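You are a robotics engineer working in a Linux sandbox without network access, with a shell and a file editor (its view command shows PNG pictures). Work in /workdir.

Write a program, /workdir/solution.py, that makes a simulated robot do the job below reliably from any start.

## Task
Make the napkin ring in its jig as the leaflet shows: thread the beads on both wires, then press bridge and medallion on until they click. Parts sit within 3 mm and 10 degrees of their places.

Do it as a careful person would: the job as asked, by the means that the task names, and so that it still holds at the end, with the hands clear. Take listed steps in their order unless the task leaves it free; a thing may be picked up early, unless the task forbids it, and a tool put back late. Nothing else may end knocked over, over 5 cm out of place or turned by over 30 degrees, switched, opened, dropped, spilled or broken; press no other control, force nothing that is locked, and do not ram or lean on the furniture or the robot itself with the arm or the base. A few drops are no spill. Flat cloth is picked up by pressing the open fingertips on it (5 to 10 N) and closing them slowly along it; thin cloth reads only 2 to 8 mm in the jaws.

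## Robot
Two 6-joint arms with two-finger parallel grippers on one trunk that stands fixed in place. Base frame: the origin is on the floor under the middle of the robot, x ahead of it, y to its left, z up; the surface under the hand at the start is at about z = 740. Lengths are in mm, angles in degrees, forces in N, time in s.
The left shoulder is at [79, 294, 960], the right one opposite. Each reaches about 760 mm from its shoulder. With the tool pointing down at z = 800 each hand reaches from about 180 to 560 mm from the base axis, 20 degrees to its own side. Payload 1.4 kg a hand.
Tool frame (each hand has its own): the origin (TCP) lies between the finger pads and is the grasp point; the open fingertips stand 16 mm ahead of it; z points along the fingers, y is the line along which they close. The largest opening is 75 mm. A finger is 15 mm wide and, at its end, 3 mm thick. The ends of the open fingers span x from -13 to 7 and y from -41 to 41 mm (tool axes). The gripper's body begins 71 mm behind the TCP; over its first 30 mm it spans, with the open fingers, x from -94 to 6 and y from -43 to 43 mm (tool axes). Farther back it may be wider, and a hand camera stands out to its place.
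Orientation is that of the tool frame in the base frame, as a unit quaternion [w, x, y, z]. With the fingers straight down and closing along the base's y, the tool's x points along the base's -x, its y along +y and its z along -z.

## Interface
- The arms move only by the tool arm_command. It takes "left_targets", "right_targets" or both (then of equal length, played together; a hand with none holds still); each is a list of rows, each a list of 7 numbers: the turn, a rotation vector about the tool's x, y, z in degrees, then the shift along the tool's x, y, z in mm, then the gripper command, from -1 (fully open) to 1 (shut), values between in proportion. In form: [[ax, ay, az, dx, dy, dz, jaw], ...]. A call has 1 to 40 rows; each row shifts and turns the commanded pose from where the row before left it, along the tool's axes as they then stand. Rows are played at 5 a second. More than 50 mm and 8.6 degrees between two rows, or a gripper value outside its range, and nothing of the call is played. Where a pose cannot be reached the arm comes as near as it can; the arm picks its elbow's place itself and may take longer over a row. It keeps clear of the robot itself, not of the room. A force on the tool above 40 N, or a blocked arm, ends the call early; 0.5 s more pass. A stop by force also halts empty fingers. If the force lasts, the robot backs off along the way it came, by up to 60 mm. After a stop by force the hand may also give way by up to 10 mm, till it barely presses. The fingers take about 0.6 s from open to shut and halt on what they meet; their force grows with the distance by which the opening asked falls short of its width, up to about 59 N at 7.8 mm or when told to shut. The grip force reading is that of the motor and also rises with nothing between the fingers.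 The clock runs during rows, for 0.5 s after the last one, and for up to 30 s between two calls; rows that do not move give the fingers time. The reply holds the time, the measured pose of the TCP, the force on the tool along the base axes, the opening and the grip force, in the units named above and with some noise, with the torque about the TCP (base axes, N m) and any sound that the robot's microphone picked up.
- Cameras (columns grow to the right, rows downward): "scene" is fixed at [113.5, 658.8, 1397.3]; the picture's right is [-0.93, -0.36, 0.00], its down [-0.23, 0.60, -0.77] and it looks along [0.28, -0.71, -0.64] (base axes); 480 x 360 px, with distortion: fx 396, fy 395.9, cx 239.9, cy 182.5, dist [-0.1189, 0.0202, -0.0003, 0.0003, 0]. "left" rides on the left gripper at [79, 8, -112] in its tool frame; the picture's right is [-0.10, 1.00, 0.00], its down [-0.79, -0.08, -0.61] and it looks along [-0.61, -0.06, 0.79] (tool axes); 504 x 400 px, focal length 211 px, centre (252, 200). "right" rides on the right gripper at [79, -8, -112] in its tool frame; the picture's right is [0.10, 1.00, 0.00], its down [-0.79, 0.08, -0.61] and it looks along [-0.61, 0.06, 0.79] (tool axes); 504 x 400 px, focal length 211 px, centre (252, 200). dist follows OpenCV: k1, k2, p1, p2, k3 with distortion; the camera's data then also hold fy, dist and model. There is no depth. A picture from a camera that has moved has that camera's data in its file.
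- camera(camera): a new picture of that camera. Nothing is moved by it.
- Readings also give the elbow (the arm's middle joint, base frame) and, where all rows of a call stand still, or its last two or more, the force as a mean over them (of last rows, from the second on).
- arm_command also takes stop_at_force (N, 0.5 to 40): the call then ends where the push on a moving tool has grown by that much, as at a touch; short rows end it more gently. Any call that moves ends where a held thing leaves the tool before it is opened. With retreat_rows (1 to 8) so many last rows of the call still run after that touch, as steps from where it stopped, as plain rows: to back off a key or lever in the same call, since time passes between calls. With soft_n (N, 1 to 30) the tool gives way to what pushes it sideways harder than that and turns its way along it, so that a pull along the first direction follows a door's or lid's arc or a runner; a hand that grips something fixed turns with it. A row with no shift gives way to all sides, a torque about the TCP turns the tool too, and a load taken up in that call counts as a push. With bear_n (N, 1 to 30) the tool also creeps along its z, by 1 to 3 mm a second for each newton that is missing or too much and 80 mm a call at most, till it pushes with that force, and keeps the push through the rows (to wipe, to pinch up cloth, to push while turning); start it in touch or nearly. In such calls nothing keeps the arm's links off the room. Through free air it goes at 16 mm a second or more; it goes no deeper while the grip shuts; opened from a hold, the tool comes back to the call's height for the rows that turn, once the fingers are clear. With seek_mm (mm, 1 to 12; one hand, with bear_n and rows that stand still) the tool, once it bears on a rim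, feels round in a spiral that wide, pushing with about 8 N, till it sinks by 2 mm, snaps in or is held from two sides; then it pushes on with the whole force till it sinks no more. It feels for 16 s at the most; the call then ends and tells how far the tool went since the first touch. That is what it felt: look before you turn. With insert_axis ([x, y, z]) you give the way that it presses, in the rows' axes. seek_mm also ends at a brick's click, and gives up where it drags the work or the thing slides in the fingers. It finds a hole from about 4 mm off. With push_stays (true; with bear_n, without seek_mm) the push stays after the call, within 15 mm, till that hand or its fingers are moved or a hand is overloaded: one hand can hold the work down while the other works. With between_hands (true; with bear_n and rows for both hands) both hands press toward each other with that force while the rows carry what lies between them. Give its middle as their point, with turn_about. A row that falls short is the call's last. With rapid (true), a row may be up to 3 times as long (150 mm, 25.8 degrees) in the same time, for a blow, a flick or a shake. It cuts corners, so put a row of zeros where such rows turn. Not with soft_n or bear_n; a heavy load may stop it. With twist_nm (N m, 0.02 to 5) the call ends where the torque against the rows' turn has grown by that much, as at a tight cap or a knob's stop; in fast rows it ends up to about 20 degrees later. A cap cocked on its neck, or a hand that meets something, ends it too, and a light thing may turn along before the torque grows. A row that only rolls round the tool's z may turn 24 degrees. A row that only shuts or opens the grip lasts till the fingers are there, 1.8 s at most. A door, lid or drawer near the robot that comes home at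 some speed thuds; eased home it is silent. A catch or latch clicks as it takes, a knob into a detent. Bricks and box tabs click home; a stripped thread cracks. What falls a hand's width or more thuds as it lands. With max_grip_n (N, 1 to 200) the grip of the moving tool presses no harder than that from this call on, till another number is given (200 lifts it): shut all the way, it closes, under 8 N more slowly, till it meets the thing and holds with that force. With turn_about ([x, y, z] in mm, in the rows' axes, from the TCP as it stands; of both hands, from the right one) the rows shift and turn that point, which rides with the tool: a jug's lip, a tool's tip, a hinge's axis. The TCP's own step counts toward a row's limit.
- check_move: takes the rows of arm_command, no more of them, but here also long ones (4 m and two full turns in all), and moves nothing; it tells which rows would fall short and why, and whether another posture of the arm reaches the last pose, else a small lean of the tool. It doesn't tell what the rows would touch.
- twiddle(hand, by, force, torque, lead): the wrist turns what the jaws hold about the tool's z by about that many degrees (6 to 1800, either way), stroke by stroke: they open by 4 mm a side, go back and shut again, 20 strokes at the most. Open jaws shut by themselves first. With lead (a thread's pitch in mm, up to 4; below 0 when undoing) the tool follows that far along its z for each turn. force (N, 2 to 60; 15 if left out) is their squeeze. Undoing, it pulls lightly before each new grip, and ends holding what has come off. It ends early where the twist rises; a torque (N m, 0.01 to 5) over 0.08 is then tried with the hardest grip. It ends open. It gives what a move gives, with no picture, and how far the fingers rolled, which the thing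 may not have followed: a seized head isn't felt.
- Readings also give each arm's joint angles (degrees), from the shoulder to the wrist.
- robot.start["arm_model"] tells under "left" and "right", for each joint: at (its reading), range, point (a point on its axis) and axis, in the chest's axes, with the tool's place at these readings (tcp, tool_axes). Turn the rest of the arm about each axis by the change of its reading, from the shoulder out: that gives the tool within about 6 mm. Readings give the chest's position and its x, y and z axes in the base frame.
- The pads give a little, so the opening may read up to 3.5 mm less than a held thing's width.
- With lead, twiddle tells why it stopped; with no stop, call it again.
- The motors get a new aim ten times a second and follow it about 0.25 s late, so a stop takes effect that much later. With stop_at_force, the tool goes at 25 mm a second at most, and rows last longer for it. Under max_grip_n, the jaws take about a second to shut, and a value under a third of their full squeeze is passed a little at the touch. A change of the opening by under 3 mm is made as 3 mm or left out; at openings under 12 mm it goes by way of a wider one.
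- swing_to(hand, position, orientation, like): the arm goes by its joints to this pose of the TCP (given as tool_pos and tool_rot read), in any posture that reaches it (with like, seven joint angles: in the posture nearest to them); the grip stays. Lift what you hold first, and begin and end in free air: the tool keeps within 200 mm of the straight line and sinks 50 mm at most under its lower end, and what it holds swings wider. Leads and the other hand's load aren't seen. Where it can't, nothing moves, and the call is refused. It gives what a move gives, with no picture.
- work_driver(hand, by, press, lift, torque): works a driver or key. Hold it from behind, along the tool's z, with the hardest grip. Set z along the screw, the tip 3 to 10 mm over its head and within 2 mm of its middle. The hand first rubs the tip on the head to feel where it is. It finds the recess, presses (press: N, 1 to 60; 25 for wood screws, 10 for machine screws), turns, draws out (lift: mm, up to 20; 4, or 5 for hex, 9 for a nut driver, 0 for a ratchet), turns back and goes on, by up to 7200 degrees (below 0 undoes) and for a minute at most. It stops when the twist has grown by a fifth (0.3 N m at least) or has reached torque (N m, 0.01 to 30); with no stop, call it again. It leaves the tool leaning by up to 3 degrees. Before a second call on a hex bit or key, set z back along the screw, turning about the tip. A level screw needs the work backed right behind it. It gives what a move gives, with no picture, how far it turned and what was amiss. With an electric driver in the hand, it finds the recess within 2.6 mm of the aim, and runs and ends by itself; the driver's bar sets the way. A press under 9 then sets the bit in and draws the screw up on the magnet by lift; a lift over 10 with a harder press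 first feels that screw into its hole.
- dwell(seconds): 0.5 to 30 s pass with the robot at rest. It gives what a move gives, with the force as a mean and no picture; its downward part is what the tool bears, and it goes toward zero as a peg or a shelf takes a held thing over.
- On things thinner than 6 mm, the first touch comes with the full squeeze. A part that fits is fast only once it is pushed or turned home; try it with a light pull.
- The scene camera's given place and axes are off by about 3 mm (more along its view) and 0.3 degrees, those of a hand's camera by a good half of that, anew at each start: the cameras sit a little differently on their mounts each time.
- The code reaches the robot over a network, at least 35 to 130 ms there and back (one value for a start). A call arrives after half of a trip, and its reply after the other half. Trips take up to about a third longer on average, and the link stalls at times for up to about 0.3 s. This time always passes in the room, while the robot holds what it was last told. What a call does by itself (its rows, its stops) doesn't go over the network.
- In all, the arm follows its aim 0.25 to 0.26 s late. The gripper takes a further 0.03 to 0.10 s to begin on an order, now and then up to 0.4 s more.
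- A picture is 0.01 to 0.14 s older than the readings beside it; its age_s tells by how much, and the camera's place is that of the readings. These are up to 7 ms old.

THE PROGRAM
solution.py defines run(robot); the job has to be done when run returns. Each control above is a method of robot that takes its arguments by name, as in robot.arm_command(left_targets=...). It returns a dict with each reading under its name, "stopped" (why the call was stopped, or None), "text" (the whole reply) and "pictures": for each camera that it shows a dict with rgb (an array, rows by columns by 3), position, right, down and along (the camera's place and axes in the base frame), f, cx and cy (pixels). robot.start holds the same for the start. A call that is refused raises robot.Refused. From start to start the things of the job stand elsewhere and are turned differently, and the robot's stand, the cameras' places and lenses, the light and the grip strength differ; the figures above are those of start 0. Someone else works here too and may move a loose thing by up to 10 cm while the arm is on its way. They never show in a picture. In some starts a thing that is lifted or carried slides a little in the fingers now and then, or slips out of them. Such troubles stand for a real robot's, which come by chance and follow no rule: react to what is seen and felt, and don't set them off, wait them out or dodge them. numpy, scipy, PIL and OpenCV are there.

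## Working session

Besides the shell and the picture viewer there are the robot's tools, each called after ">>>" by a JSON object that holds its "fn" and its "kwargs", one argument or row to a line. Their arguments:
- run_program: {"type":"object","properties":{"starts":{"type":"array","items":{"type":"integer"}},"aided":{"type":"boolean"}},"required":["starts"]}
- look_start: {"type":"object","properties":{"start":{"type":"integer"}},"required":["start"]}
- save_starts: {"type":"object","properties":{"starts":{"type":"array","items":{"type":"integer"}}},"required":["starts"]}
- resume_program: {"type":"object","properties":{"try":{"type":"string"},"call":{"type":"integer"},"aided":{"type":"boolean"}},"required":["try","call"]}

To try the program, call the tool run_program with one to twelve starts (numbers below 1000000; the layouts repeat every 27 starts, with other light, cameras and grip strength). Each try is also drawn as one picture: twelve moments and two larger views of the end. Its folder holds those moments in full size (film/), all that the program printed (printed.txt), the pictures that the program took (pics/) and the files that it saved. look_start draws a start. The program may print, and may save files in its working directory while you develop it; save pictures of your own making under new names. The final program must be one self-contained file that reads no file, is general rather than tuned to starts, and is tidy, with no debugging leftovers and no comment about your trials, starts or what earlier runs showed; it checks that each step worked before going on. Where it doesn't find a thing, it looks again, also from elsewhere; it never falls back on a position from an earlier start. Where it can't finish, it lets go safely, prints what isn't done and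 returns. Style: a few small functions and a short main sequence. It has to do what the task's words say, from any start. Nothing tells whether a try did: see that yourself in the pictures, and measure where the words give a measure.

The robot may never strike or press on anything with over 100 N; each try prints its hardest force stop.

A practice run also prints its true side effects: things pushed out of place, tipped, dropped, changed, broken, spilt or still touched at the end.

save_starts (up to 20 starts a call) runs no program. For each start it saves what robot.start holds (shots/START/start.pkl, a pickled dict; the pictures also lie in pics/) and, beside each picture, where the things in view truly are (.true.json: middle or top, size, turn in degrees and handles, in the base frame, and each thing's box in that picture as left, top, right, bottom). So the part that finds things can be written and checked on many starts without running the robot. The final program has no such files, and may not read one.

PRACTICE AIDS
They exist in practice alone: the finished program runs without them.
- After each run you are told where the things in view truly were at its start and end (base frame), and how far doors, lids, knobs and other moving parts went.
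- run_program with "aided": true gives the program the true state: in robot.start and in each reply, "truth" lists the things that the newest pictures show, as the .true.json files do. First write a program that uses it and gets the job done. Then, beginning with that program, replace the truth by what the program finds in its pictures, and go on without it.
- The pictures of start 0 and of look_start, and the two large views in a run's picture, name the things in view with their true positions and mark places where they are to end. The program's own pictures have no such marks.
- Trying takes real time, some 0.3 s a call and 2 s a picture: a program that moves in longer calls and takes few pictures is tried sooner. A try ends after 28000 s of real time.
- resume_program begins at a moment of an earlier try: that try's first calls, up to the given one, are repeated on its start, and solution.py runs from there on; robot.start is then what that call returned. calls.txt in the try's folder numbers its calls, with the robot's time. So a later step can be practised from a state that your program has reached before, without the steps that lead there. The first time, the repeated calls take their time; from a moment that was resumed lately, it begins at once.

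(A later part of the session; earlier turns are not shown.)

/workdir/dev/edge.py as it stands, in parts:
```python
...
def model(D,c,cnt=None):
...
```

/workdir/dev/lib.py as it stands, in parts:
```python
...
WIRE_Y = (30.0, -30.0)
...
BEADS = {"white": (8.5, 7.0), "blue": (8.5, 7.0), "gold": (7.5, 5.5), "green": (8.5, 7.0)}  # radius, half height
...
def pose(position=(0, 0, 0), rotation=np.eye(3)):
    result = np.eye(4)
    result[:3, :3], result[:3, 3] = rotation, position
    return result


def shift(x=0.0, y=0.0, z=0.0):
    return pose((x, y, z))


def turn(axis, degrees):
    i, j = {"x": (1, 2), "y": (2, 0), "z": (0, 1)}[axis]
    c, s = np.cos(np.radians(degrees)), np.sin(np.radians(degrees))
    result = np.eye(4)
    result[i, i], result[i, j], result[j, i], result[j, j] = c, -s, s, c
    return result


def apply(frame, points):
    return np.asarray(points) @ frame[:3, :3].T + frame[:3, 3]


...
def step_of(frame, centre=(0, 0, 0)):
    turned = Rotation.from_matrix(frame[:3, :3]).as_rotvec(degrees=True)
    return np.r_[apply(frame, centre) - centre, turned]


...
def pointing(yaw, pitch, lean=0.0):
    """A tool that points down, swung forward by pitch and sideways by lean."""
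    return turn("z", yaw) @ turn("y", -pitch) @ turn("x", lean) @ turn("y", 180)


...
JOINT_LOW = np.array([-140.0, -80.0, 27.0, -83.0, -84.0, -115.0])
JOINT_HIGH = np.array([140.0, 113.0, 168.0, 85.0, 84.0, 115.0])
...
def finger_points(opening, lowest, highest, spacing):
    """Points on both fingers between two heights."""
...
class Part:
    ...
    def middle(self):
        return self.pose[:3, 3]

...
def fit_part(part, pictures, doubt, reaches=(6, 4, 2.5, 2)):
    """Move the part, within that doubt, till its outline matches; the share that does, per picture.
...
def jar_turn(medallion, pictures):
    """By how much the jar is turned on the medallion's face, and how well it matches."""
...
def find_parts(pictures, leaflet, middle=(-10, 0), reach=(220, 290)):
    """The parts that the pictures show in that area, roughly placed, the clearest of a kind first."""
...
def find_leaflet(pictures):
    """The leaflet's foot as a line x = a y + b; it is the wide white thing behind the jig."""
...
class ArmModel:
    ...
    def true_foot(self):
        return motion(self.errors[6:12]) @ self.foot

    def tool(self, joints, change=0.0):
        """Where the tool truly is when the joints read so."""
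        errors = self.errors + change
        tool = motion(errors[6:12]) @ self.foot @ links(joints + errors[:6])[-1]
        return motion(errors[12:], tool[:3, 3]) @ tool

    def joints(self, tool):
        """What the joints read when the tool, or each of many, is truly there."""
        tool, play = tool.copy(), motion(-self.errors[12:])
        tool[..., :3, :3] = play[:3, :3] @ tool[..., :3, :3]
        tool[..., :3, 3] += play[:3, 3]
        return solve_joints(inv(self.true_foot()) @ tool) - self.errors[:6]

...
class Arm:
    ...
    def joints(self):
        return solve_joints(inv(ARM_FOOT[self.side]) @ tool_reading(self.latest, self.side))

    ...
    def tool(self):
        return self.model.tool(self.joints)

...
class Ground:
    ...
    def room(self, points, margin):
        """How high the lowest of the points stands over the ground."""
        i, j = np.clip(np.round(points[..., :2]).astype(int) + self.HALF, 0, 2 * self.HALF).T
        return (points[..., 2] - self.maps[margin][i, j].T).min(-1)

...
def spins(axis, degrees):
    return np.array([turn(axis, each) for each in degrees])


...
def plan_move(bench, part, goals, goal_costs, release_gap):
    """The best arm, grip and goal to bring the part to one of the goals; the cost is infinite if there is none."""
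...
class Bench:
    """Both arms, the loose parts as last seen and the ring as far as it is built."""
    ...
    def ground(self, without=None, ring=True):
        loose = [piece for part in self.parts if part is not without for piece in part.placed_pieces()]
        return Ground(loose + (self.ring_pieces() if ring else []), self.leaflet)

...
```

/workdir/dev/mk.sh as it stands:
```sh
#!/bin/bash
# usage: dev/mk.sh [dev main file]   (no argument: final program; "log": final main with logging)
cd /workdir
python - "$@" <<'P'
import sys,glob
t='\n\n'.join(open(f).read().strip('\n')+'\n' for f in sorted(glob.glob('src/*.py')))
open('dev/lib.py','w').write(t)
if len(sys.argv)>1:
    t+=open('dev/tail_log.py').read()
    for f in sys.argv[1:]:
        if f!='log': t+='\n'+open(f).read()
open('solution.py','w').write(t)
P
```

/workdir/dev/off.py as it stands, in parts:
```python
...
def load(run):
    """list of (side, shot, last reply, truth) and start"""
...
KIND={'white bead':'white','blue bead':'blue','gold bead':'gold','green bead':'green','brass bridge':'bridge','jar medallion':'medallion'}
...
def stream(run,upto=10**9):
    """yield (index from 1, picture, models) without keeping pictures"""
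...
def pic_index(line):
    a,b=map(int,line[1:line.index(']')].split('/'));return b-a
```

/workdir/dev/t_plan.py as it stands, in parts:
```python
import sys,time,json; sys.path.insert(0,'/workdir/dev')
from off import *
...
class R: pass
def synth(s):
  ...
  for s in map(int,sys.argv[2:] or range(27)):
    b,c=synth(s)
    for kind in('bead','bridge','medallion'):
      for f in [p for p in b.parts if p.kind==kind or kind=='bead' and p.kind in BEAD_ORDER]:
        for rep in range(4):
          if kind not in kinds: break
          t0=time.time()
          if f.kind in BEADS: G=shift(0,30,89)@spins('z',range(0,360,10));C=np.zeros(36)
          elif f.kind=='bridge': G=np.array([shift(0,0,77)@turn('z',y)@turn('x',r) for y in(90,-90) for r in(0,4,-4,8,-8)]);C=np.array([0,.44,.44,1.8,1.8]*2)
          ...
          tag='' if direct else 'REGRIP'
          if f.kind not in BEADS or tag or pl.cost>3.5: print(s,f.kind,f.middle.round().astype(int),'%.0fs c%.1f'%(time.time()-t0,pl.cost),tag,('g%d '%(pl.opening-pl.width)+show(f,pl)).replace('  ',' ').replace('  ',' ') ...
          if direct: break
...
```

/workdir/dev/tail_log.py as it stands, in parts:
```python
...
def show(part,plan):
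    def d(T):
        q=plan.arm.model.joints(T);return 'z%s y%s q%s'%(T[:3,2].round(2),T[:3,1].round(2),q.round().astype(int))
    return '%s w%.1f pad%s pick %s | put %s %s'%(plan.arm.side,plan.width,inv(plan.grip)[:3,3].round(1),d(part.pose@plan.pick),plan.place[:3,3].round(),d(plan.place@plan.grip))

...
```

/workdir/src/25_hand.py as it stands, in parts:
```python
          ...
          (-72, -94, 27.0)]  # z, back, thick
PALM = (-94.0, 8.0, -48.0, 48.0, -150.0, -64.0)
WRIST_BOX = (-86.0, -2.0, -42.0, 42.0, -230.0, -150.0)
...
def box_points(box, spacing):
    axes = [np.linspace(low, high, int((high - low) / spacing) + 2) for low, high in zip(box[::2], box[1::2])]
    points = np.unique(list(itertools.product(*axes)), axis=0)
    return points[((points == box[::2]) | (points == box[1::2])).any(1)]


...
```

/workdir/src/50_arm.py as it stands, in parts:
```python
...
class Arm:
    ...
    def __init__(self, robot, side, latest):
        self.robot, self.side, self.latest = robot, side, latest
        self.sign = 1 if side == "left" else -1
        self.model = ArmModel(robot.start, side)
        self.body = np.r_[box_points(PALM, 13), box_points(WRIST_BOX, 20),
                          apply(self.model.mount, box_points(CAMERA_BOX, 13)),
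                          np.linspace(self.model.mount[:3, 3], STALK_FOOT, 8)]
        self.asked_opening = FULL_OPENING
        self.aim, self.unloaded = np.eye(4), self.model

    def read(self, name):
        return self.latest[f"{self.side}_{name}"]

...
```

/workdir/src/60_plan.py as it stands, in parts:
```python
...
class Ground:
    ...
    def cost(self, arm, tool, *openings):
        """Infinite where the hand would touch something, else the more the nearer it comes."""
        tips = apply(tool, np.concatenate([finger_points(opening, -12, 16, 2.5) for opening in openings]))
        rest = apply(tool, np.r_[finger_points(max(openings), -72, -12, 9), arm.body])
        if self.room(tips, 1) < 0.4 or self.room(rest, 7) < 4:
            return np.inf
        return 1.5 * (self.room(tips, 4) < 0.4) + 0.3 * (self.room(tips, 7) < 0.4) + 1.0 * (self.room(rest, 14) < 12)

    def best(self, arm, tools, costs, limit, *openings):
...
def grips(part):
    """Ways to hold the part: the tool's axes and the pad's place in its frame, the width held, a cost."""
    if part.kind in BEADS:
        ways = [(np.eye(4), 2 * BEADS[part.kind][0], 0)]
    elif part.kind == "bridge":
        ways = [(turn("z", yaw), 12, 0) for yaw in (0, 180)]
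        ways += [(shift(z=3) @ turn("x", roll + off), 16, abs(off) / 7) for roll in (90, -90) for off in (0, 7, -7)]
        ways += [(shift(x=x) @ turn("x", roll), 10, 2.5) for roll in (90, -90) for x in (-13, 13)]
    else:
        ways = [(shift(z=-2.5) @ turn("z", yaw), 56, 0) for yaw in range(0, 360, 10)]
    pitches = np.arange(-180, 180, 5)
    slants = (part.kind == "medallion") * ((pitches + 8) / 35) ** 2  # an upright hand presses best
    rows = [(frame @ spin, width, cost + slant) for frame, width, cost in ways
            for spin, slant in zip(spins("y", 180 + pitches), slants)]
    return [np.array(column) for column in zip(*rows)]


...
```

View /workdir/v/a.png

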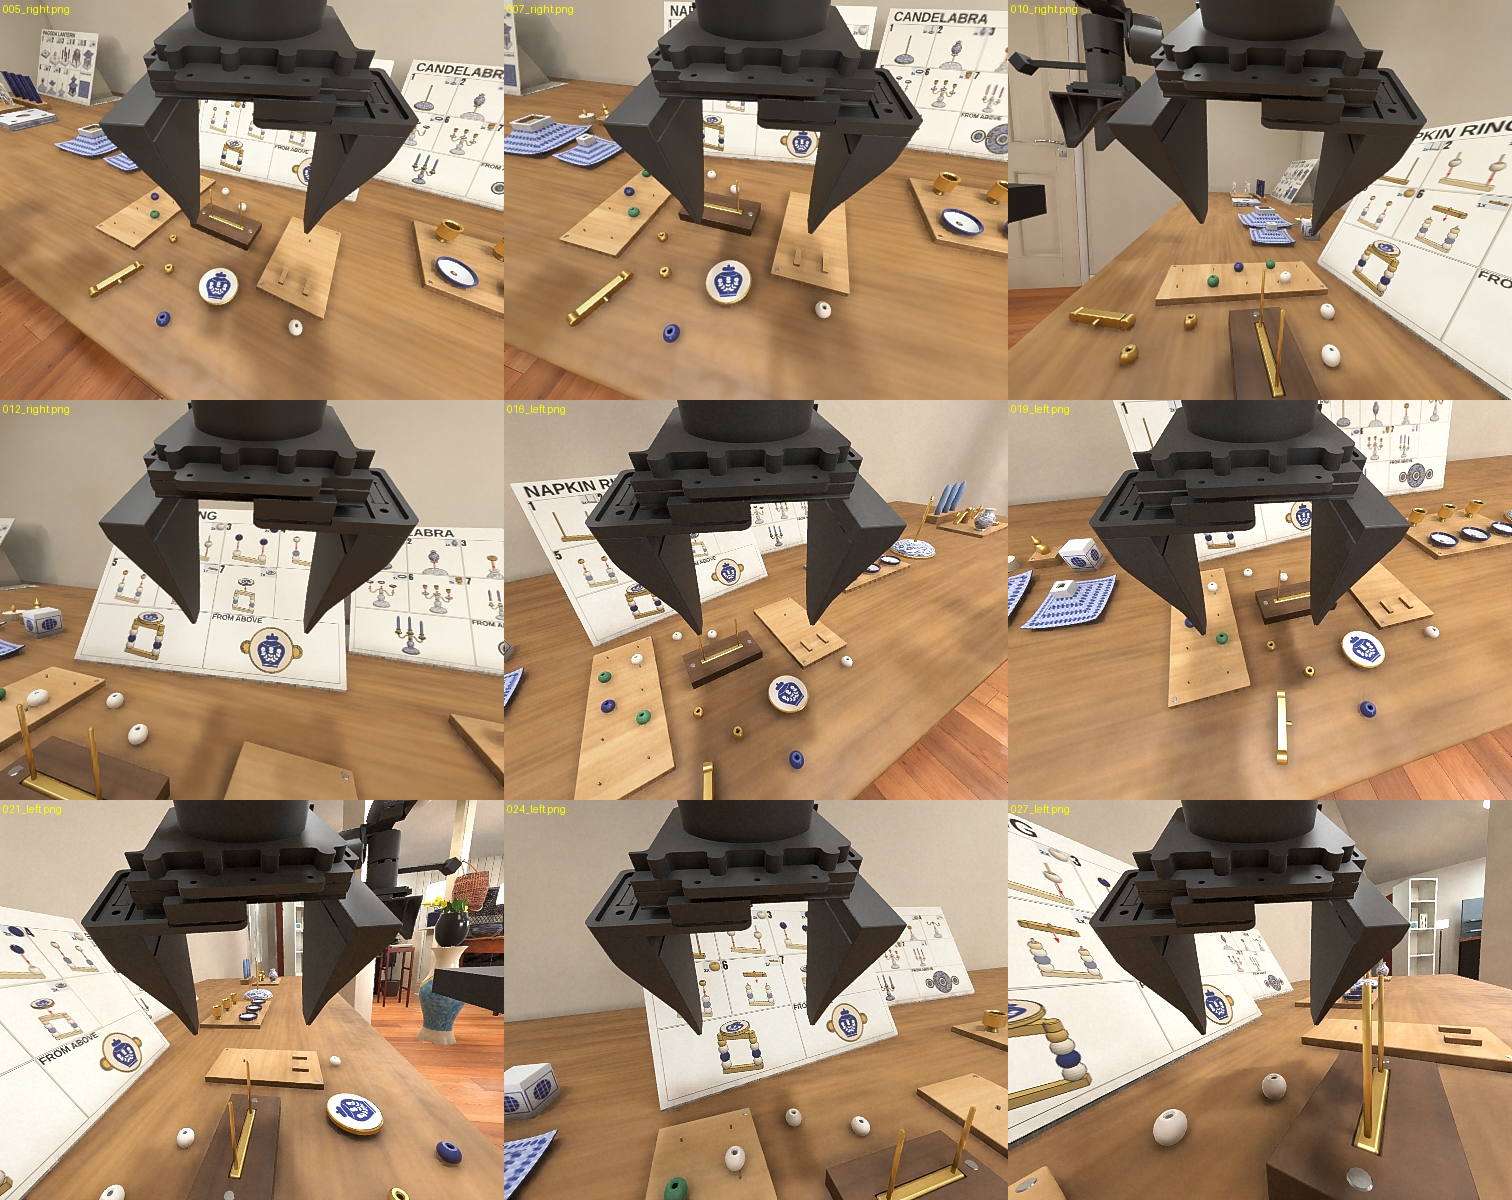

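```bash
cd /workdir; cat > dev/t17.py <<'E'
import sys,time; sys.path.insert(0,'/workdir/dev')
from t_plan import *
import lib
run='runs/023_start147'
P,M,S=None,None,None
L=pickle.load(open(run+'/log.pkl','rb'))
import off
g=stream(run,10);pics=[]
for k,p in g: pics.append(p);M=g.gi_frame.f_locals['M']
r=R();r.start=L[0][2];b=Bench(r)
for a in b.arms: a.model=M[a.side];print(a.side,a.model.errors[:12],a.model.true_foot()[:3,3])
b.leaflet=find_leaflet(pics[:8]);b.parts=find_parts(pics[:8],b.leaflet)
pickle.dump(dict(models={a.side:a.model.__dict__ for a in b.arms},parts=[(p.kind,p.pose) for p in b.parts],leaflet=b.leaflet),open('dev/b147.pkl','wb'))
b2,c=synth(12);print([(p.kind,p.middle.round()) for p in b2.parts if p.kind=='white'])
for bb in (b,b2):
  for f in [p for p in bb.parts if p.kind=='white']:
    G=shift(0,30,86)@spins('z',range(0,360,10));C=np.zeros(36)
    pl=plan_move(bb,f,G,C,14);print(f.middle,pl.cost,show(f,pl) if pl.arm else '')
E
python dev/t17.py
```

```text
left [ -0.35   1.05  -1.3   -1.69  -0.33   2.55 -64.63 -46.45   1.84   0.65  -0.35   0.38] [-527.94  248.02  222.36]
right [  0.28   0.58  -0.3    0.35   1.18  -0.46 -57.02 -49.34   2.06  -0.18   0.16   0.27] [-514.98 -350.82  224.27]
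[('white', array([ 60., 127.,  17.])), ('white', array([92., 58.,  7.])), ('white', array([-110., -169.,    7.])), ('white', array([62., -1.,  7.]))]
[92.5 59.5  7. ] 1.2575495862292674 left w17.0 pad[ 1.  0. 12.] pick z[ 0.64  0.   -0.77] y[0. 1. 0.] q[-19  77  38  29 -11 -18] | put [ 0. 30. 86.] z[ 0.6  -0.22 -0.77] y[0.34 0.94 0.  ] q[-23  45  82  15  -1  -5]
[61.  -0.5  7. ] inf 
[-113. -170.    7.] 0.7450004697997057 left w17.0 pad[ 2.5  0.  11.2] pick z[ 0.45 -0.54 -0.71] y[0.77 0.64 0.  ] q[-44  55  85  -3   5   1] | put [ 0. 30. 86.] z[ 0.66 -0.24 -0.71] y[0.34 0.94 0.  ] q[-23  43  89   5  -1  -5]
[ 58.  128.5  17. ] 0.7051649766321347 left w17.0 pad[ 2.5  0.  11.2] pick z[ 0.7   0.12 -0.71] y[-0.17  0.98  0.  ] q[-15  58  77   5 -17 -22] | put [ 0. 30. 86.] z[ 0.66 -0.24 -0.71] y[0.34 0.94 0.  ] q[-23  43  89   5  -1  -5]
[ 60. 127.  17.] 0.6745741458409374 left w17.0 pad[ 2.5  0.  11.2] pick z[ 0.7   0.06 -0.71] y[-0.09  1.    0.  ] q[-15  56  81   0 -14 -15] | put [ 0. 30. 86.] z[ 0.66 -0.24 -0.71] y[0.34 0.94 0.  ] q[-24  41  91   2  -3  -3]
[92. 58.  7.] 0.8063832614507069 left w17.0 pad[ 2.5  0.  12. ] pick z[ 0.57 -0.3  -0.77] y[0.47 0.88 0.  ] q[-16  72  49  20   8   9] | put [ 0. 30. 86.] z[ 0.6  -0.22 -0.77] y[0.34 0.94 0.  ] q[-24  44  84  13  -2  -3]
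[-110. -169.    7.] 0.8152463077108842 left w17.0 pad[ 1.  0. 12.] pick z[ 0.56 -0.32 -0.77] y[0.5  0.87 0.  ] q[-48  58  77   7 -12 -14] | put [ 0. 30. 86.] z[ 0.6  -0.22 -0.77] y[0.34 0.94 0.  ] q[-24  44  84  12  -2  -3]
[62. -1.  7.] 2.420387821690416 left w17.0 pad[ 1.  0. 12.] pick z[ 0.45 -0.36 -0.82] y[0.63 0.78 0.  ] q[-22  76  37  33  10  14] | put [ 0. 30. 86.] z[ 0.54 -0.2  -0.82] y[0.34 0.94 0.  ] q[-24  47  75  23  -2  -3]
```

```bash
cd /workdir; cat > dev/t18.py <<'E'
import sys,time; sys.path.insert(0,'/workdir/dev')
from t_plan import *
import lib
D=pickle.load(open('dev/b147.pkl','rb'))
b,c=synth(12)
for a in b.arms: a.model.__dict__.update(D['models'][a.side])
b.parts=[Part(k,p) for k,p in D['parts']];b.leaflet=D['leaflet']
f=[p for p in b.parts if norm(p.middle[:2]-(61,0))<5][0];arm=b.arms[0];g=b.ground(f)
rows=[]
for yaw in range(-130,100,5):
  for pitch in np.arange(-20,70,2.5):
    for lean in (0,10,-10,20,-20,30,-30):
      for z in (11.2,12.7):
        T=shift(*f.middle)@turn('z',yaw)@turn('x',lean)@pointing(0,pitch)@shift(-1,0,-z)
        q=arm.model.joints(T)
        if q[2]<17 or (q<JOINT_LOW-[0,0,20,0,0,0]).any() or (q>JOINT_HIGH).any(): continue
        tips=apply(T,finger_points(25,-12,16,2.5));rest=apply(T,np.r_[finger_points(25,-72,-12,9),arm.body])
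        rows.append((yaw,pitch,lean,z,q[2],g.room(tips,1),g.room(rest,4),g.room(rest,7),q[4],q[5]))
R=np.array(rows)
for lean in (0,10,-10,20,-20,30,-30):
  for m,name in((7,'m7'),(6,'m4')):
    S=R[(R[:,2]==lean)&(R[:,5]>0.4)&(R[:,m]>4)]
    if len(S): print(lean,name,S[np.argsort(-S[:,4])[:2]].tolist().__str__() if 0 else S[np.argsort(-S[:,4])[:2]])
E
python dev/t18.py
```

```text
0 m7 [[-35.    35.     0.    12.7   28.13   1.14   6.94   6.94   8.5    8.15]
 [-40.    35.     0.    12.7   22.01   1.14   6.94   6.94  11.6   12.82]]
0 m4 [[-30.    37.5    0.    12.7   42.81   1.03   4.08  -7.65   5.67   3.39]
 [-35.    37.5    0.    12.7   41.17   1.03   4.08  -5.66   9.06   7.92]]
```

```bash
cd /workdir; python - <<'P'
def sub(p,a,b):
    s=open(p).read(); assert s.count(a)==1,(p,a,s.count(a)); open(p,'w').write(s.replace(a,b))
sub('src/60_plan.py','''        rest = apply(tool, np.r_[finger_points(max(openings), -72, -12, 9), arm.body])
        if self.room(tips, 1) < 0.4 or self.room(rest, 7) < 4:
            return np.inf
        return 1.5 * (self.room(tips, 4) < 0.4) + 0.3 * (self.room(tips, 7) < 0.4) + 1.0 * (self.room(rest, 14) < 12)
''','''        if self.room(tips, 1) < 0.4:
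            return np.inf
        rest = apply(tool, np.r_[finger_points(max(openings), -72, -12, 7), arm.body])
        if self.room(rest, 4) < 0.4:
            return np.inf
        return (1.5 * (self.room(tips, 4) < 0.4) + 0.3 * (self.room(tips, 7) < 0.4)
                + 4.0 * (self.room(rest, 7) < 4) + 1.0 * (self.room(rest, 14) < 12))
''')
sub('src/60_plan.py','pitches = np.arange(-180, 180, 5)','pitches = np.arange(-180, 180, 2.5)')
sub('src/50_arm.py','box_points(PALM, 13)','box_points(PALM, 8)')
sub('src/25_hand.py','PALM = (-94.0, 8.0, -48.0, 48.0, -150.0, -64.0)','PALM = (-94.0, 7.0, -48.0, 48.0, -150.0, -64.0)')
P
dev/mk.sh log; cat > dev/models.py <<'E'
import sys; sys.path.insert(0,'/workdir/dev')
from t_plan import *
out=[]
for f in sorted(glob.glob('runs/02[1-9]*/built8.state'))+['147']:
    run=f.rsplit('/',1)[0] if f!='147' else 'runs/023_start147'
    D=pickle.load(open(f if f!='147' else 'dev/b147.pkl','rb'));b,c=synth(int(run.split('start')[1])%27)
    for a in b.arms:
        a.model.__dict__.update(D['models'][a.side]);a.model.errors[12:]=0
        T=shift(*(np.array([600,50*a.sign,755])-c))@pointing(-25*a.sign,30);q=a.model.joints(T)
        e=a.model.errors.copy();e[6:9]+=c
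        out.append((a.side,q[2],e,run))
for s in('left','right'): print(s,np.sort([o[1] for o in out if o[0]==s]).round())
pickle.dump(out,open('dev/models.pkl','wb'))
E
python dev/models.py
```

```text
left [29. 37. 38. 39. 40. 40. 43. 44. 45. 46. 48. 48. 48. 49. 50. 50. 51. 52. 52. 53. 53. 53. 53. 56.]
right [33. 34. 34. 36. 36. 38. 38. 39. 42. 43. 45. 46. 46. 47. 48. 49. 49. 50. 51. 51. 55. 56. 57. 57.]
```

```bash
cd /workdir; python - <<'P'
s=open('dev/t_plan.py').read()
s=s.replace("    b,c=synth(s)\n    for kind","""    b,c=synth(s)
    import os
    if os.environ.get('WORST'):
        O=pickle.load(open('/workdir/dev/models.pkl','rb'))
        for a in b.arms: a.model.errors=sorted([o for o in O if o[0]==a.side],key=lambda o:o[1])[int(os.environ['WORST'])-1][2].copy();a.model.errors[6:9]-=c
    if os.environ.get('FULL'): b.built=[Part('white',shift(0,y,z)) for y in WIRE_Y for z in(25,39,53)]
    for kind""")
s=s.replace("if f.kind not in BEADS or tag or pl.cost>3.5:","if pl.cost>float(os.environ.get('MINC',0)) and (f.kind not in BEADS or tag or pl.cost>3.5):")
s=s.replace("import sys,time,json;","import os,sys,time,json;")
open('dev/t_plan.py','w').write(s)
P
cd dev; (time WORST=1 FULL=1 MINC=5 python t_plan.py bead,bridge,medallion $(seq 0 13) > /tmp/p1.txt 2>&1) 2>&1 | grep real & WORST=1 FULL=1 MINC=5 python t_plan.py bead,bridge,medallion $(seq 14 26) > /tmp/p2.txt 2>&1; wait; cat /tmp/p1.txt /tmp/p2.txt | cut -c1-165
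```

```text
real	1m2.520s
0 white [-135  143    8] 5s c7.4 REGRIP g10 left w17.0 pad[1. 0. 11.2] pick z[0.03 0.4 -0.92] y[1. -0.09 -0. ] q[-37 45 106 46 -19 52] | put [-170. -150. 9.] z[0.37 
1 bridge [-100   83    6] 2s c6.9  g8 left w10.0 pad[-10.5 -0. 11.8] pick z[0.04 0. -1. ] y[-0.07 1. 0. ] q[-22 51 85 47 -1 -29] | put [0. 0. 77.] z[1. -0.04 -0.07] 
2 medallion [  10 -139   22] 2s c5.4  g14 right w56.0 pad[-0.3 -0. 9.9] pick z[0.13 -0.52 -0.84] y[0.97 0.24 0. ] q[20 67 49 71 32 94] | put [0. 0. 94.] z[0. 0.54 -0
3 blue [57 89  8] 3s c11.2 REGRIP g14 left w17.0 pad[2.5 0. 12. ] pick z[0.16 -0.68 -0.72] y[0.97 0.22 0. ] q[-3 55 80 34 42 65] | put [-170. 30. 8.] z[-0.33 -0.09 -
6 bridge [101  64   6] 2s c9.3 REGRIP g14 left w10.0 pad[-6.7 0. 21.9] pick z[0.54 0.45 -0.71] y[-0.64 0.77 0. ] q[-22 72 48 39 -39 -57] | put [-170. -150. 7.] z[0.3
7 bridge [ 140 -149    6] 2s c8.2 REGRIP g10 right w16.0 pad[-3.7 3. 13.7] pick z[0.17 0.44 -0.88] y[0.98 -0.14 0.12] q[15 83 29 53 -23 111] | put [-170. -150. 7.] z
10 bridge [71 18  6] 1s c7.0  g14 left w16.0 pad[2.5 3. 12. ] pick z[0.36 0.22 -0.91] y[-0.52 0.86 0. ] q[-28 75 37 59 -21 -60] | put [0. 0. 77.] z[0.9 0.42 -0.06] y
12 white [62 -1  7] 2s c6.0  g14 left w17.0 pad[2.5 0. 11.2] pick z[0.56 -0.31 -0.77] y[0.48 0.87 0. ] q[-22 76 40 28 5 2] | put [0. 30. 89.] z[0.6 -0.22 -0.77] y[0.
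13 gold [ 60 -85   7] 3s c5.8 REGRIP g8 right w15.0 pad[1. 0. 12.7] pick z[0.44 -0.38 -0.81] y[0.66 0.75 0. ] q[26 57 73 37 32 59] | put [-170. -120. 7.] z[-0.33 0.1
14 bridge [-104 -130    6] 3s c7.0  g8 right w10.0 pad[-10.5 0. 12.3] pick z[0.03 0.08 -1. ] y[-0.93 0.36 0. ] q[36 44 97 38 -3 -36] | put [0. 0. 77.] z[0.99 0.09 -0
19 bridge [ 116 -134    6] 1s c5.7  g14 right w16.0 pad[2.5 3. 13.4] pick z[0.41 0.54 -0.74] y[-0.8 0.6 0. ] q[16 76 41 30 -24 -33] | put [0. 0. 77.] z[0.74 0.68 -0.
21 bridge [ 78 -66   6] 1s c5.6  g14 right w16.0 pad[2.5 -3. 12. ] pick z[0.4 -0.13 -0.91] y[0.31 0.95 0. ] q[28 71 44 50 17 40] | put [0. 0. 77.] z[0.91 -0.42 0. ] 
23 bridge [-129  141    6] 5s c11.9  g10 left w16.0 pad[-3.5 3. 13.8] pick z[0.13 0.08 -0.99] y[0.99 -0.05 0.12] q[-44 41 105 36 -8 46] | put [0. 0. 77.] z[0.99 -0.0
```

```bash
cd /workdir; cat > dev/moved.py <<'E'
import sys; sys.path.insert(0,'/workdir/dev')
from off import *
for run in sorted(glob.glob('runs/'+sys.argv[1])):
    L=pickle.load(open(run+'/log.pkl','rb'));T0=[t for t in L[0][2]['truth']];seen=set();o=[]
    fr=np.array([t['centre'] for n,_,d in L if d.get('truth') for t in d['truth'] if 'frame' in t['name']][0])
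    for i,(n,k,d) in enumerate(L):
        for t in (d.get('truth') or []) if n=='camera' else []:
            if t['name'] in KIND and t['centre'][2]<760 and norm(np.array(t['centre'][:2])-fr[:2])>36:
                m=min([norm(np.array(t['centre'])-u['centre']) for u in T0 if u['name']==t['name']]+[999])
                key=(t['name'],)+tuple(np.round(np.array(t['centre'][:2])/20))
                if m>8 and key not in seen: seen.add(key);o.append('%d:%s %.0f'%(i,t['name'][:7],m))
    print(run[5:],open(run+'/notes.txt').read().count('] parts'),o)
E
python dev/moved.py '02[123]*'; for d in runs/02[23]*; do grep -A3 'STATE bridge_held' $d/notes.txt | grep -m1 look | grep -o 'ERR.*yaw [-0-9]*' | head -1 | cut -c1-45; done
```

```text
021_start0 1 ['5:white b 41', '193:white b 33', '221:white b 109']
021_start2 26 ['92:blue be 60', '278:gold be 62', '405:brass b 269', '485:brass b 44']
021_start3 2 ['120:blue be 233']
021_start5 1 []
022_start1 2 ['141:white b 30', '351:brass b 44']
022_start13 10 ['663:brass b 307']
022_start14 1 []
022_start2 13 ['128:blue be 73', '408:brass b 274']
022_start23 1 []
022_start26 2 ['4:green b 999', '4:green b 999', '329:brass b 98']
022_start6 1 ['329:brass b 269']
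022_start7 2 ['335:brass b 310']
023_start119 1 []
023_start147 12 []
023_start177 1 []
023_start205 2 ['64:white b 35', '66:white b 48']
023_start233 1 []
023_start261 1 ['4:green b 107']
023_start289 2 ['69:white b 73', '485:jar med 343']
023_start317 2 ['131:blue be 80', '133:blue be 93']
023_start345 2 []
023_start40 1 ['4:green b 107', '276:gold be 160']
023_start62 1 ['325:brass b 310']
023_start91 1 []
ERR [ 0.2 -0.9 -0.9] tilt 8 yaw 90
ERR [ 2.  -1.4 -1.7] tilt 85 yaw 91
ERR [-1.6 -0.9 -0.8] tilt 4 yaw 90
ERR [-0.6  1.5 -1.4] tilt 5 yaw 89
ERR [-0.6 -0.7 -1.6] tilt 5 yaw 90
ERR [-0.4  0.5 -0.7] tilt 4 yaw 90
ERR [-0.8 -0.4 -0.8] tilt 10 yaw 90
ERR [-1.7  1.  -0.8] tilt 0 yaw 90
ERR [-1.1 -0.7 -0.5] tilt 4 yaw 90
ERR [-0.1  0.4 -1.3] tilt 11 yaw 90
ERR [-0.5  0.6 -1.2] tilt 4 yaw 90
ERR [-2.7  0.7 -1.1] tilt 0 yaw 90
ERR [-1.8 -0.2 -0.6] tilt 4 yaw 89
ERR [ 0.  -0.4 -1. ] tilt 10 yaw 90
ERR [-0.5 -1.4 -0.9] tilt 4 yaw 90
ERR [-0.4 -0.9 -0.9] tilt 6 yaw 90
ERR [-0.4  1.2  1.4] tilt 3 yaw 91
ERR [-0.5 -0.1 -0.4] tilt 4 yaw -90
ERR [-1.   0.2 -0.5] tilt 4 yaw 90
```

```bash
cd /workdir; python - <<'P'
import glob,re,collections,numpy as np
D=collections.defaultdict(list)
for d in sorted(glob.glob('runs/02[123]*')):
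    for l in open(d+'/notes.txt'):
        if 'inspected' in l: kind=l.split()[2]
        m=re.search(r' w(\d+\.\d) ',l)
        if m: w=float(m.group(1))
        m=re.search(r'\] grasp \[.*?\] ([\d.]+)',l)
        if m: D[kind,w].append(float(m.group(1)))
for k,v in D.items(): print(k,len(v),np.percentile(v,[0,5,50,95,100]))
P
awk '/^\[4[4-9][0-9]/' runs/022_start13/notes.txt | grep -v steer | cut -c1-230 | sed -n 2,22p;  grep -h pregrasp runs/023*/notes.txt | awk '{print $3}' | sort -n | head -12 | tr '\n' ' '
```

```text
('white', 17.0) 94 [14.6 14.7 15.4 16.  16. ]
('blue', 17.0) 47 [14.6 14.8 15.6 16.  16. ]
('gold', 15.0) 50 [12.8   12.845 13.35  13.9   14.   ]
('bridge', 15.5) 15 [11.4  13.99 15.2  15.43 15.5 ]
('medallion', 56.0) 23 [54.   54.1  54.4  54.79 55.  ]
('bridge', 9.0) 7 [ 9.2  9.2 11.3 11.3 11.3]
('bridge', 16.0) 11 [15.   15.05 15.2  15.3  15.3 ]
('bridge', 12.0) 1 [11.3 11.3 11.3 11.3 11.3]
[440/598] TROUBLE no bridge was found
[441/600]    seen 0.0 [ 0.  0. 77.] ERR [117. 187.  72.] tilt 0 yaw 78 [([475.0, -50.0, 785.0], -90.0, 0)]
[442/602]    seen 0.0 [ 0.  0. 77.] ERR [117. 187.  72.] tilt 0 yaw 78 [([475.0, -50.0, 785.0], -90.0, 0)]
[443/604]    seen 0.0 [ 0.  0. 77.] ERR [117. 187.  72.] tilt 0 yaw 78 [([475.0, -50.0, 785.0], -90.0, 0)]
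[443/604] NOT ON
[453/622] parts [('medallion', array([-169.,  113.,   12.])), ('bridge', array([-117., -186.,    5.])), ('green', array([-48., 126.,  17.])), ('green', array([ 48., 175.,  17.]))] [ -0.15 195.43]
[455/626] inspected bridge [-117.83 -187.94    5.96] [ 0.97 -0.23 -0.  ] ERR [ 2.1 -1.6 -2. ] tilt 0 yaw 78
[455/626] plan 3.3 right w15.5 pad[-3.5  3.2 11.2] pick z[-0. -0. -1.] y[-0.97  0.23  0.  ] q[ 17  34 117  33   0 -59] | put [ 0.  0. 77.] z[ 1.    0.   -0.07] y[-0.07  0.   -1.  ] q[ 49  61 119 -80  49 -83]
[457/629] pregrasp 0.58 [ 0.02 -0.54 -0.32] ERR [ 2.1 -2.1 -2.4] tilt 0 yaw 78
[464/637] grasp [-0.04 -0.76  0.52] 11.4 [-1.5, -0.6, 0.6]
[465/638] STATE bridge_held
[466/640]   look 0.58 [-2.25  0.62 94.29] ERR [ 2.  -1.4 -1.7] tilt 85 yaw 91 [([475.0, -50.0, 785.0], -90.0, 0)]
[482/657]   look 0.61 [ 1.21  1.7  78.4 ] ERR [ 3.4 -1.3 -2.6] tilt 86 yaw 90 [([475.0, -50.0, 785.0], -90.0, 0)]
[484/659] opened [-0.38  0.51  0.11]
[485/660] backed [  0.25   2.3  -19.23]
[487/663]    seen 0.0 [ 0.  0. 77.] ERR [-135.   12.   74.] tilt 90 yaw 158 [([475.0, -50.0, 785.0], -90.0, 0)]
[488/665]    seen 0.0 [ 0.  0. 77.] ERR [-135.   12.   74.] tilt 90 yaw 158 [([475.0, -50.0, 785.0], -90.0, 0)]
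[489/667]    seen 0.0 [ 0.  0. 77.] ERR [-135.   12.   74.] tilt 90 yaw 158 [([475.0, -50.0, 785.0], -90.0, 0)]
[489/667] NOT ON
[499/685] parts [('medallion', array([-169.,  113.,   12.])), ('bridge', array([136.,  -9.,   6.])), ('green', array([-48., 126.,  17.])), ('green', array([ 48., 175.,  17.]))] [ -0.15 195.43]
[499/685] Traceback (most recent call last):
0.61 0.62 0.62 0.63 0.65 0.66 0.7 0.71 0.71 0.72 0.73 0.74 
```

```bash
cd /workdir; cat > dev/t19.py <<'E'
import sys,time; sys.path.insert(0,'/workdir/dev')
from off import *
data=[]
for run in sorted(glob.glob('runs/023_*'))+sorted(glob.glob('runs/022_*')):
    N=open(run+'/notes.txt').read().split('\n');want={}
    for name in('bridge_held','medallion_held'):
        i=[k for k,x in enumerate(N) if 'STATE '+name in x]
        if not i: continue
        want[pic_index([x for x in N[i[-1]:] if '  look ' in x][0])]=(name,pickle.load(open(run+'/'+name+'.state','rb'))['held'][0])
    if not want: continue
    last=[x for x in N if 'seen' in x][-1]
    if 'medallion_held' in [w[0] for w in want.values()]: want[pic_index(last)]=('final',('medallion',None))
    for k,p in stream(run,max(want)):
        if k in want: data.append((run,want[k],p))
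pickle.dump(data,open('dev/held.pkl','wb'))
E
python dev/t19.py; cat > dev/t20.py <<'E'
import sys,time; sys.path.insert(0,'/workdir/dev')
from off import *
for run,(name,(kind,P)),p in pickle.load(open('dev/held.pkl','rb')):
    if name!=sys.argv[1]: continue
    f=Part(kind,shift(z=94.5) if P is None else p.tool@P);t=[t for t in p.truth if t['kind']==kind][0]
    c=lambda f:apply(f.pose,{'bridge':(0,0,3),'medallion':(0,0,-6)}[kind])-t['p']
    e0=c(f);R=p.tool[:3,:3]
    D=block_diag(R@np.diag([16,.05,16])@R.T,R@np.diag([.5,36,.5])@R.T) if P is not None else [2]*6
    s=f.pose.copy();sh=fit_part(f,[p],D,(10,6,4,2.5,2))
    st=step_of(f.pose@inv(s),s[:3,3])
    print(run[9:].ljust(9),'e0',e0.round(1),'e1',c(f).round(1),'share',sh,'tool step',(st[:3]@R).round(1),(st[3:]@R).round(1)[1],t['tilt'],t['yaw'],'jar %d %.2f'%jar_turn(f,[p]) if kind=='medallion' else '')
E
for k in bridge_held medallion_held; do python dev/t20.py $k; done;  python dev/t20.py final | grep -o 'jar.*' | tr '\n' ' '
```

```text
start119  e0 [-1.1 -0.7 -0.5] e1 [-1.6 -0.7 -0.5] share [0.16] tool step [ 0.   0.1 -0.5] 1.7 4 90.0 
start177  e0 [-0.1  0.3 -1.3] e1 [ 1.6 -1.7 -1.6] share [0.19] tool step [-2.   0.   1.7] 1.2 11 90.0 
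start205  e0 [-0.5  0.6 -1.2] e1 [ 0.1  1.1 -1.4] share [0.42] tool step [-0.3  0.2  0.7] 1.0 4 90.0 
start233  e0 [-2.7  0.7 -1.1] e1 [-1.6  1.7 -1.3] share [0.3] tool step [-0.8  0.2  1.2] 0.7 0 90.0 
start261  e0 [-1.8 -0.2 -0.6] e1 [-1.5 -1.1 -0.6] share [0.11] tool step [-0.8  0.   0.4] -0.7 4 89.0 
start289  e0 [ 0.1 -0.4 -1. ] e1 [-1.  -1.7 -0.8] share [0.42] tool step [ 0.4  0.  -1.7] 2.3 10 90.0 
start317  e0 [-0.5 -1.4 -0.9] e1 [-0.7 -0.4 -1. ] share [0.09] tool step [-1.   0.1 -0.1] 2.9 4 90.0 
start345  e0 [-0.4 -0.9 -0.9] e1 [ 5.6 -5.5 -1.3] share [0.45] tool step [-2.3 -0.1  7.2] -0.9 6 90.0 
start40   e0 [-0.3  1.2  1.4] e1 [-0.4  1.8 -1.7] share [0.76] tool step [0.2 0.1 3.2] -5.8 3 91.0 
start62   e0 [-0.5 -0.1 -0.4] e1 [ 4.2 -2.  -0.9] share [0.56] tool step [-1.4 -0.2  4.9] 2.7 4 -90.0 
start91   e0 [-1.   0.2 -0.5] e1 [ 4.4  4.7 -0.7] share [0.84] tool step [-2.4 -0.1  6.6] -1.3 4 90.0 
start1    e0 [ 0.2 -0.9 -0.9] e1 [ 2.5 -1.4 -1.3] share [0.09] tool step [-0.2 -0.   2.4] 5.1 8 90.0 
start13   e0 [ 2.  -1.4 -1.7] e1 [ 3.   1.6 -1.7] share [0.15] tool step [-3.  -0.1  1. ] 4.6 85 91.0 
start14   e0 [-1.6 -0.9 -0.8] e1 [ 2.2  2.4 -1. ] share [0.59] tool step [-2.9 -0.1  4. ] 0.6 4 90.0 
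start2    e0 [-0.6  1.4 -1.4] e1 [-1.5 -0.4 -1.4] share [0.11] tool step [-1.9 -0.  -0.7] 0.7 5 89.0 
start23   e0 [-0.5 -0.7 -1.6] e1 [ 3.5  3.2 -1.8] share [0.55] tool step [-3.1 -0.   4.7] -0.4 5 90.0 
start26   e0 [-0.4  0.5 -0.7] e1 [-0.6 -0.  -0.8] share [0.1] tool step [ 0.6  0.1 -0.2] 2.5 4 90.0 
start6    e0 [-0.8 -0.4 -0.8] e1 [ 2.2 -1.4 -1.3] share [0.21] tool step [-1.   0.   3.1] -1.8 10 90.0 
start7    e0 [-1.7  1.  -0.8] e1 [-0.2  0.8 -1. ] share [0.49] tool step [0.3 0.2 1.5] 1.4 0 90.0 
start119  e0 [-0.2  0.  -0.1] e1 [ 2.   0.1 -2. ] share [0.74] tool step [-1.6  0.1  2.5] 1.3 0 -90.0 jar 0 0.69
start177  e0 [-0.5  0.4 -0.3] e1 [-1.1  0.7 -1.2] share [0.72] tool step [ 1.1 -0.1  0.6] -1.1 1 -91.0 jar 1 0.25
start205  e0 [ 0.3 -0.1  0. ] e1 [-2.9  1.6  3.3] share [0.46] tool step [ 2.6 -0.1 -4.4] -4.0 0 -90.0 jar 5 0.20
start233  e0 [-0.3 -0.   0.2] e1 [ 0.7  0.5 -0.8] share [0.79] tool step [-0.8 -0.   1.4] 0.6 0 -90.0 jar 0 0.66
start261  e0 [0.  0.  0.4] e1 [ 1.4  0.1 -1.5] share [0.84] tool step [-0.9  0.3  2.1] 0.5 1 -90.0 jar 0 0.49
start289  e0 [0.4 0.2 0. ] e1 [ 1.9 -1.7 -3.2] share [0.86] tool step [-0.9 -0.2  3.7] -2.7 1 -90.0 jar 14 0.29
start317  e0 [-0.1  0.2 -1.3] e1 [-0.   0.2 -1.9] share [0.62] tool step [-0.2  0.1  0.8] 3.7 1 -90.0 jar 1 0.51
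start345  e0 [ 0.4 -0.5 -0.2] e1 [ 4.  -1.7 -3.3] share [0.6] tool step [-2.6  0.1  4.1] 0.5 0 -89.0 jar 2 0.52
start40   e0 [ 0.6  0.1 -0.5] e1 [ 2.5 -1.6 -2.2] share [1.] tool step [-1.6 -0.1  2.6] 0.2 0 -90.0 jar 1 0.62
start62   e0 [-0.2  0.1 -0.5] e1 [-0.2  0.2 -2.5] share [0.58] tool step [0.6 0.1 2. ] 3.8 0 -90.0 jar 359 0.28
start91   e0 [ 0.1  1.1 -2.3] e1 [-0.3  0.1 -1.4] share [0.85] tool step [ 0.5  0.1 -1.4] -0.7 1 -89.0 jar 355 0.42
start1    e0 [-0.8  0.6 -0.5] e1 [ 0.3  0.2 -1.7] share [0.63] tool step [-0.5 -0.2  1.5] -1.8 1 -91.0 jar 0 0.33
start14   e0 [ 0.1 -0.1 -0. ] e1 [ 0.8 -1.1 -2.5] share [0.76] tool step [-0.3 -0.   2.7] -1.8 0 -90.0 jar 11 0.37
start2    e0 [-0.3  0.6  0.8] e1 [-0.5 -3.3  1.5] share [0.75] tool step [ 2.9  0.3 -2.8] -0.5 1 -90.0 jar 357 0.41
start23   e0 [ 0.1 -0.4  0. ] e1 [ 0.9 -1.9 -3.3] share [0.97] tool step [-1.6  0.2  3.2] -3.8 0 -90.0 jar 1 0.56
start26   e0 [ 0.6 -0.3 -1.9] e1 [ 0.6  0.2 -1.3] share [0.75] tool step [ 0.2 -0.  -0.9] -2.0 0 -89.0 jar 3 0.42
start6    e0 [ 0.2 -0.2  0.3] e1 [ 1.1 -5.3 -2.6] share [1.] tool step [-2.9  0.1  5. ] -1.6 0 -88.0 jar 2 0.68
start7    e0 [ 0.4 -0.1 -1.2] e1 [ 0.8 -3.8 -4. ] share [0.97] tool step [-2.4 -0.2  3.8] -1.1 0 -89.0 jar 1 0.64
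jar 359 0.67 jar 358 0.67 jar 0 0.65 jar 1 0.66 jar 0 0.63 jar 359 0.65 jar 0 0.67 jar 0 0.65 jar 0 0.66 jar 1 0.68 jar 0 0.47 jar 359 0.66 jar 0 0.56 jar 0 0.63 jar 0 0.64 jar 0 0.63 jar 1 0.63 jar 0 0.63 
```

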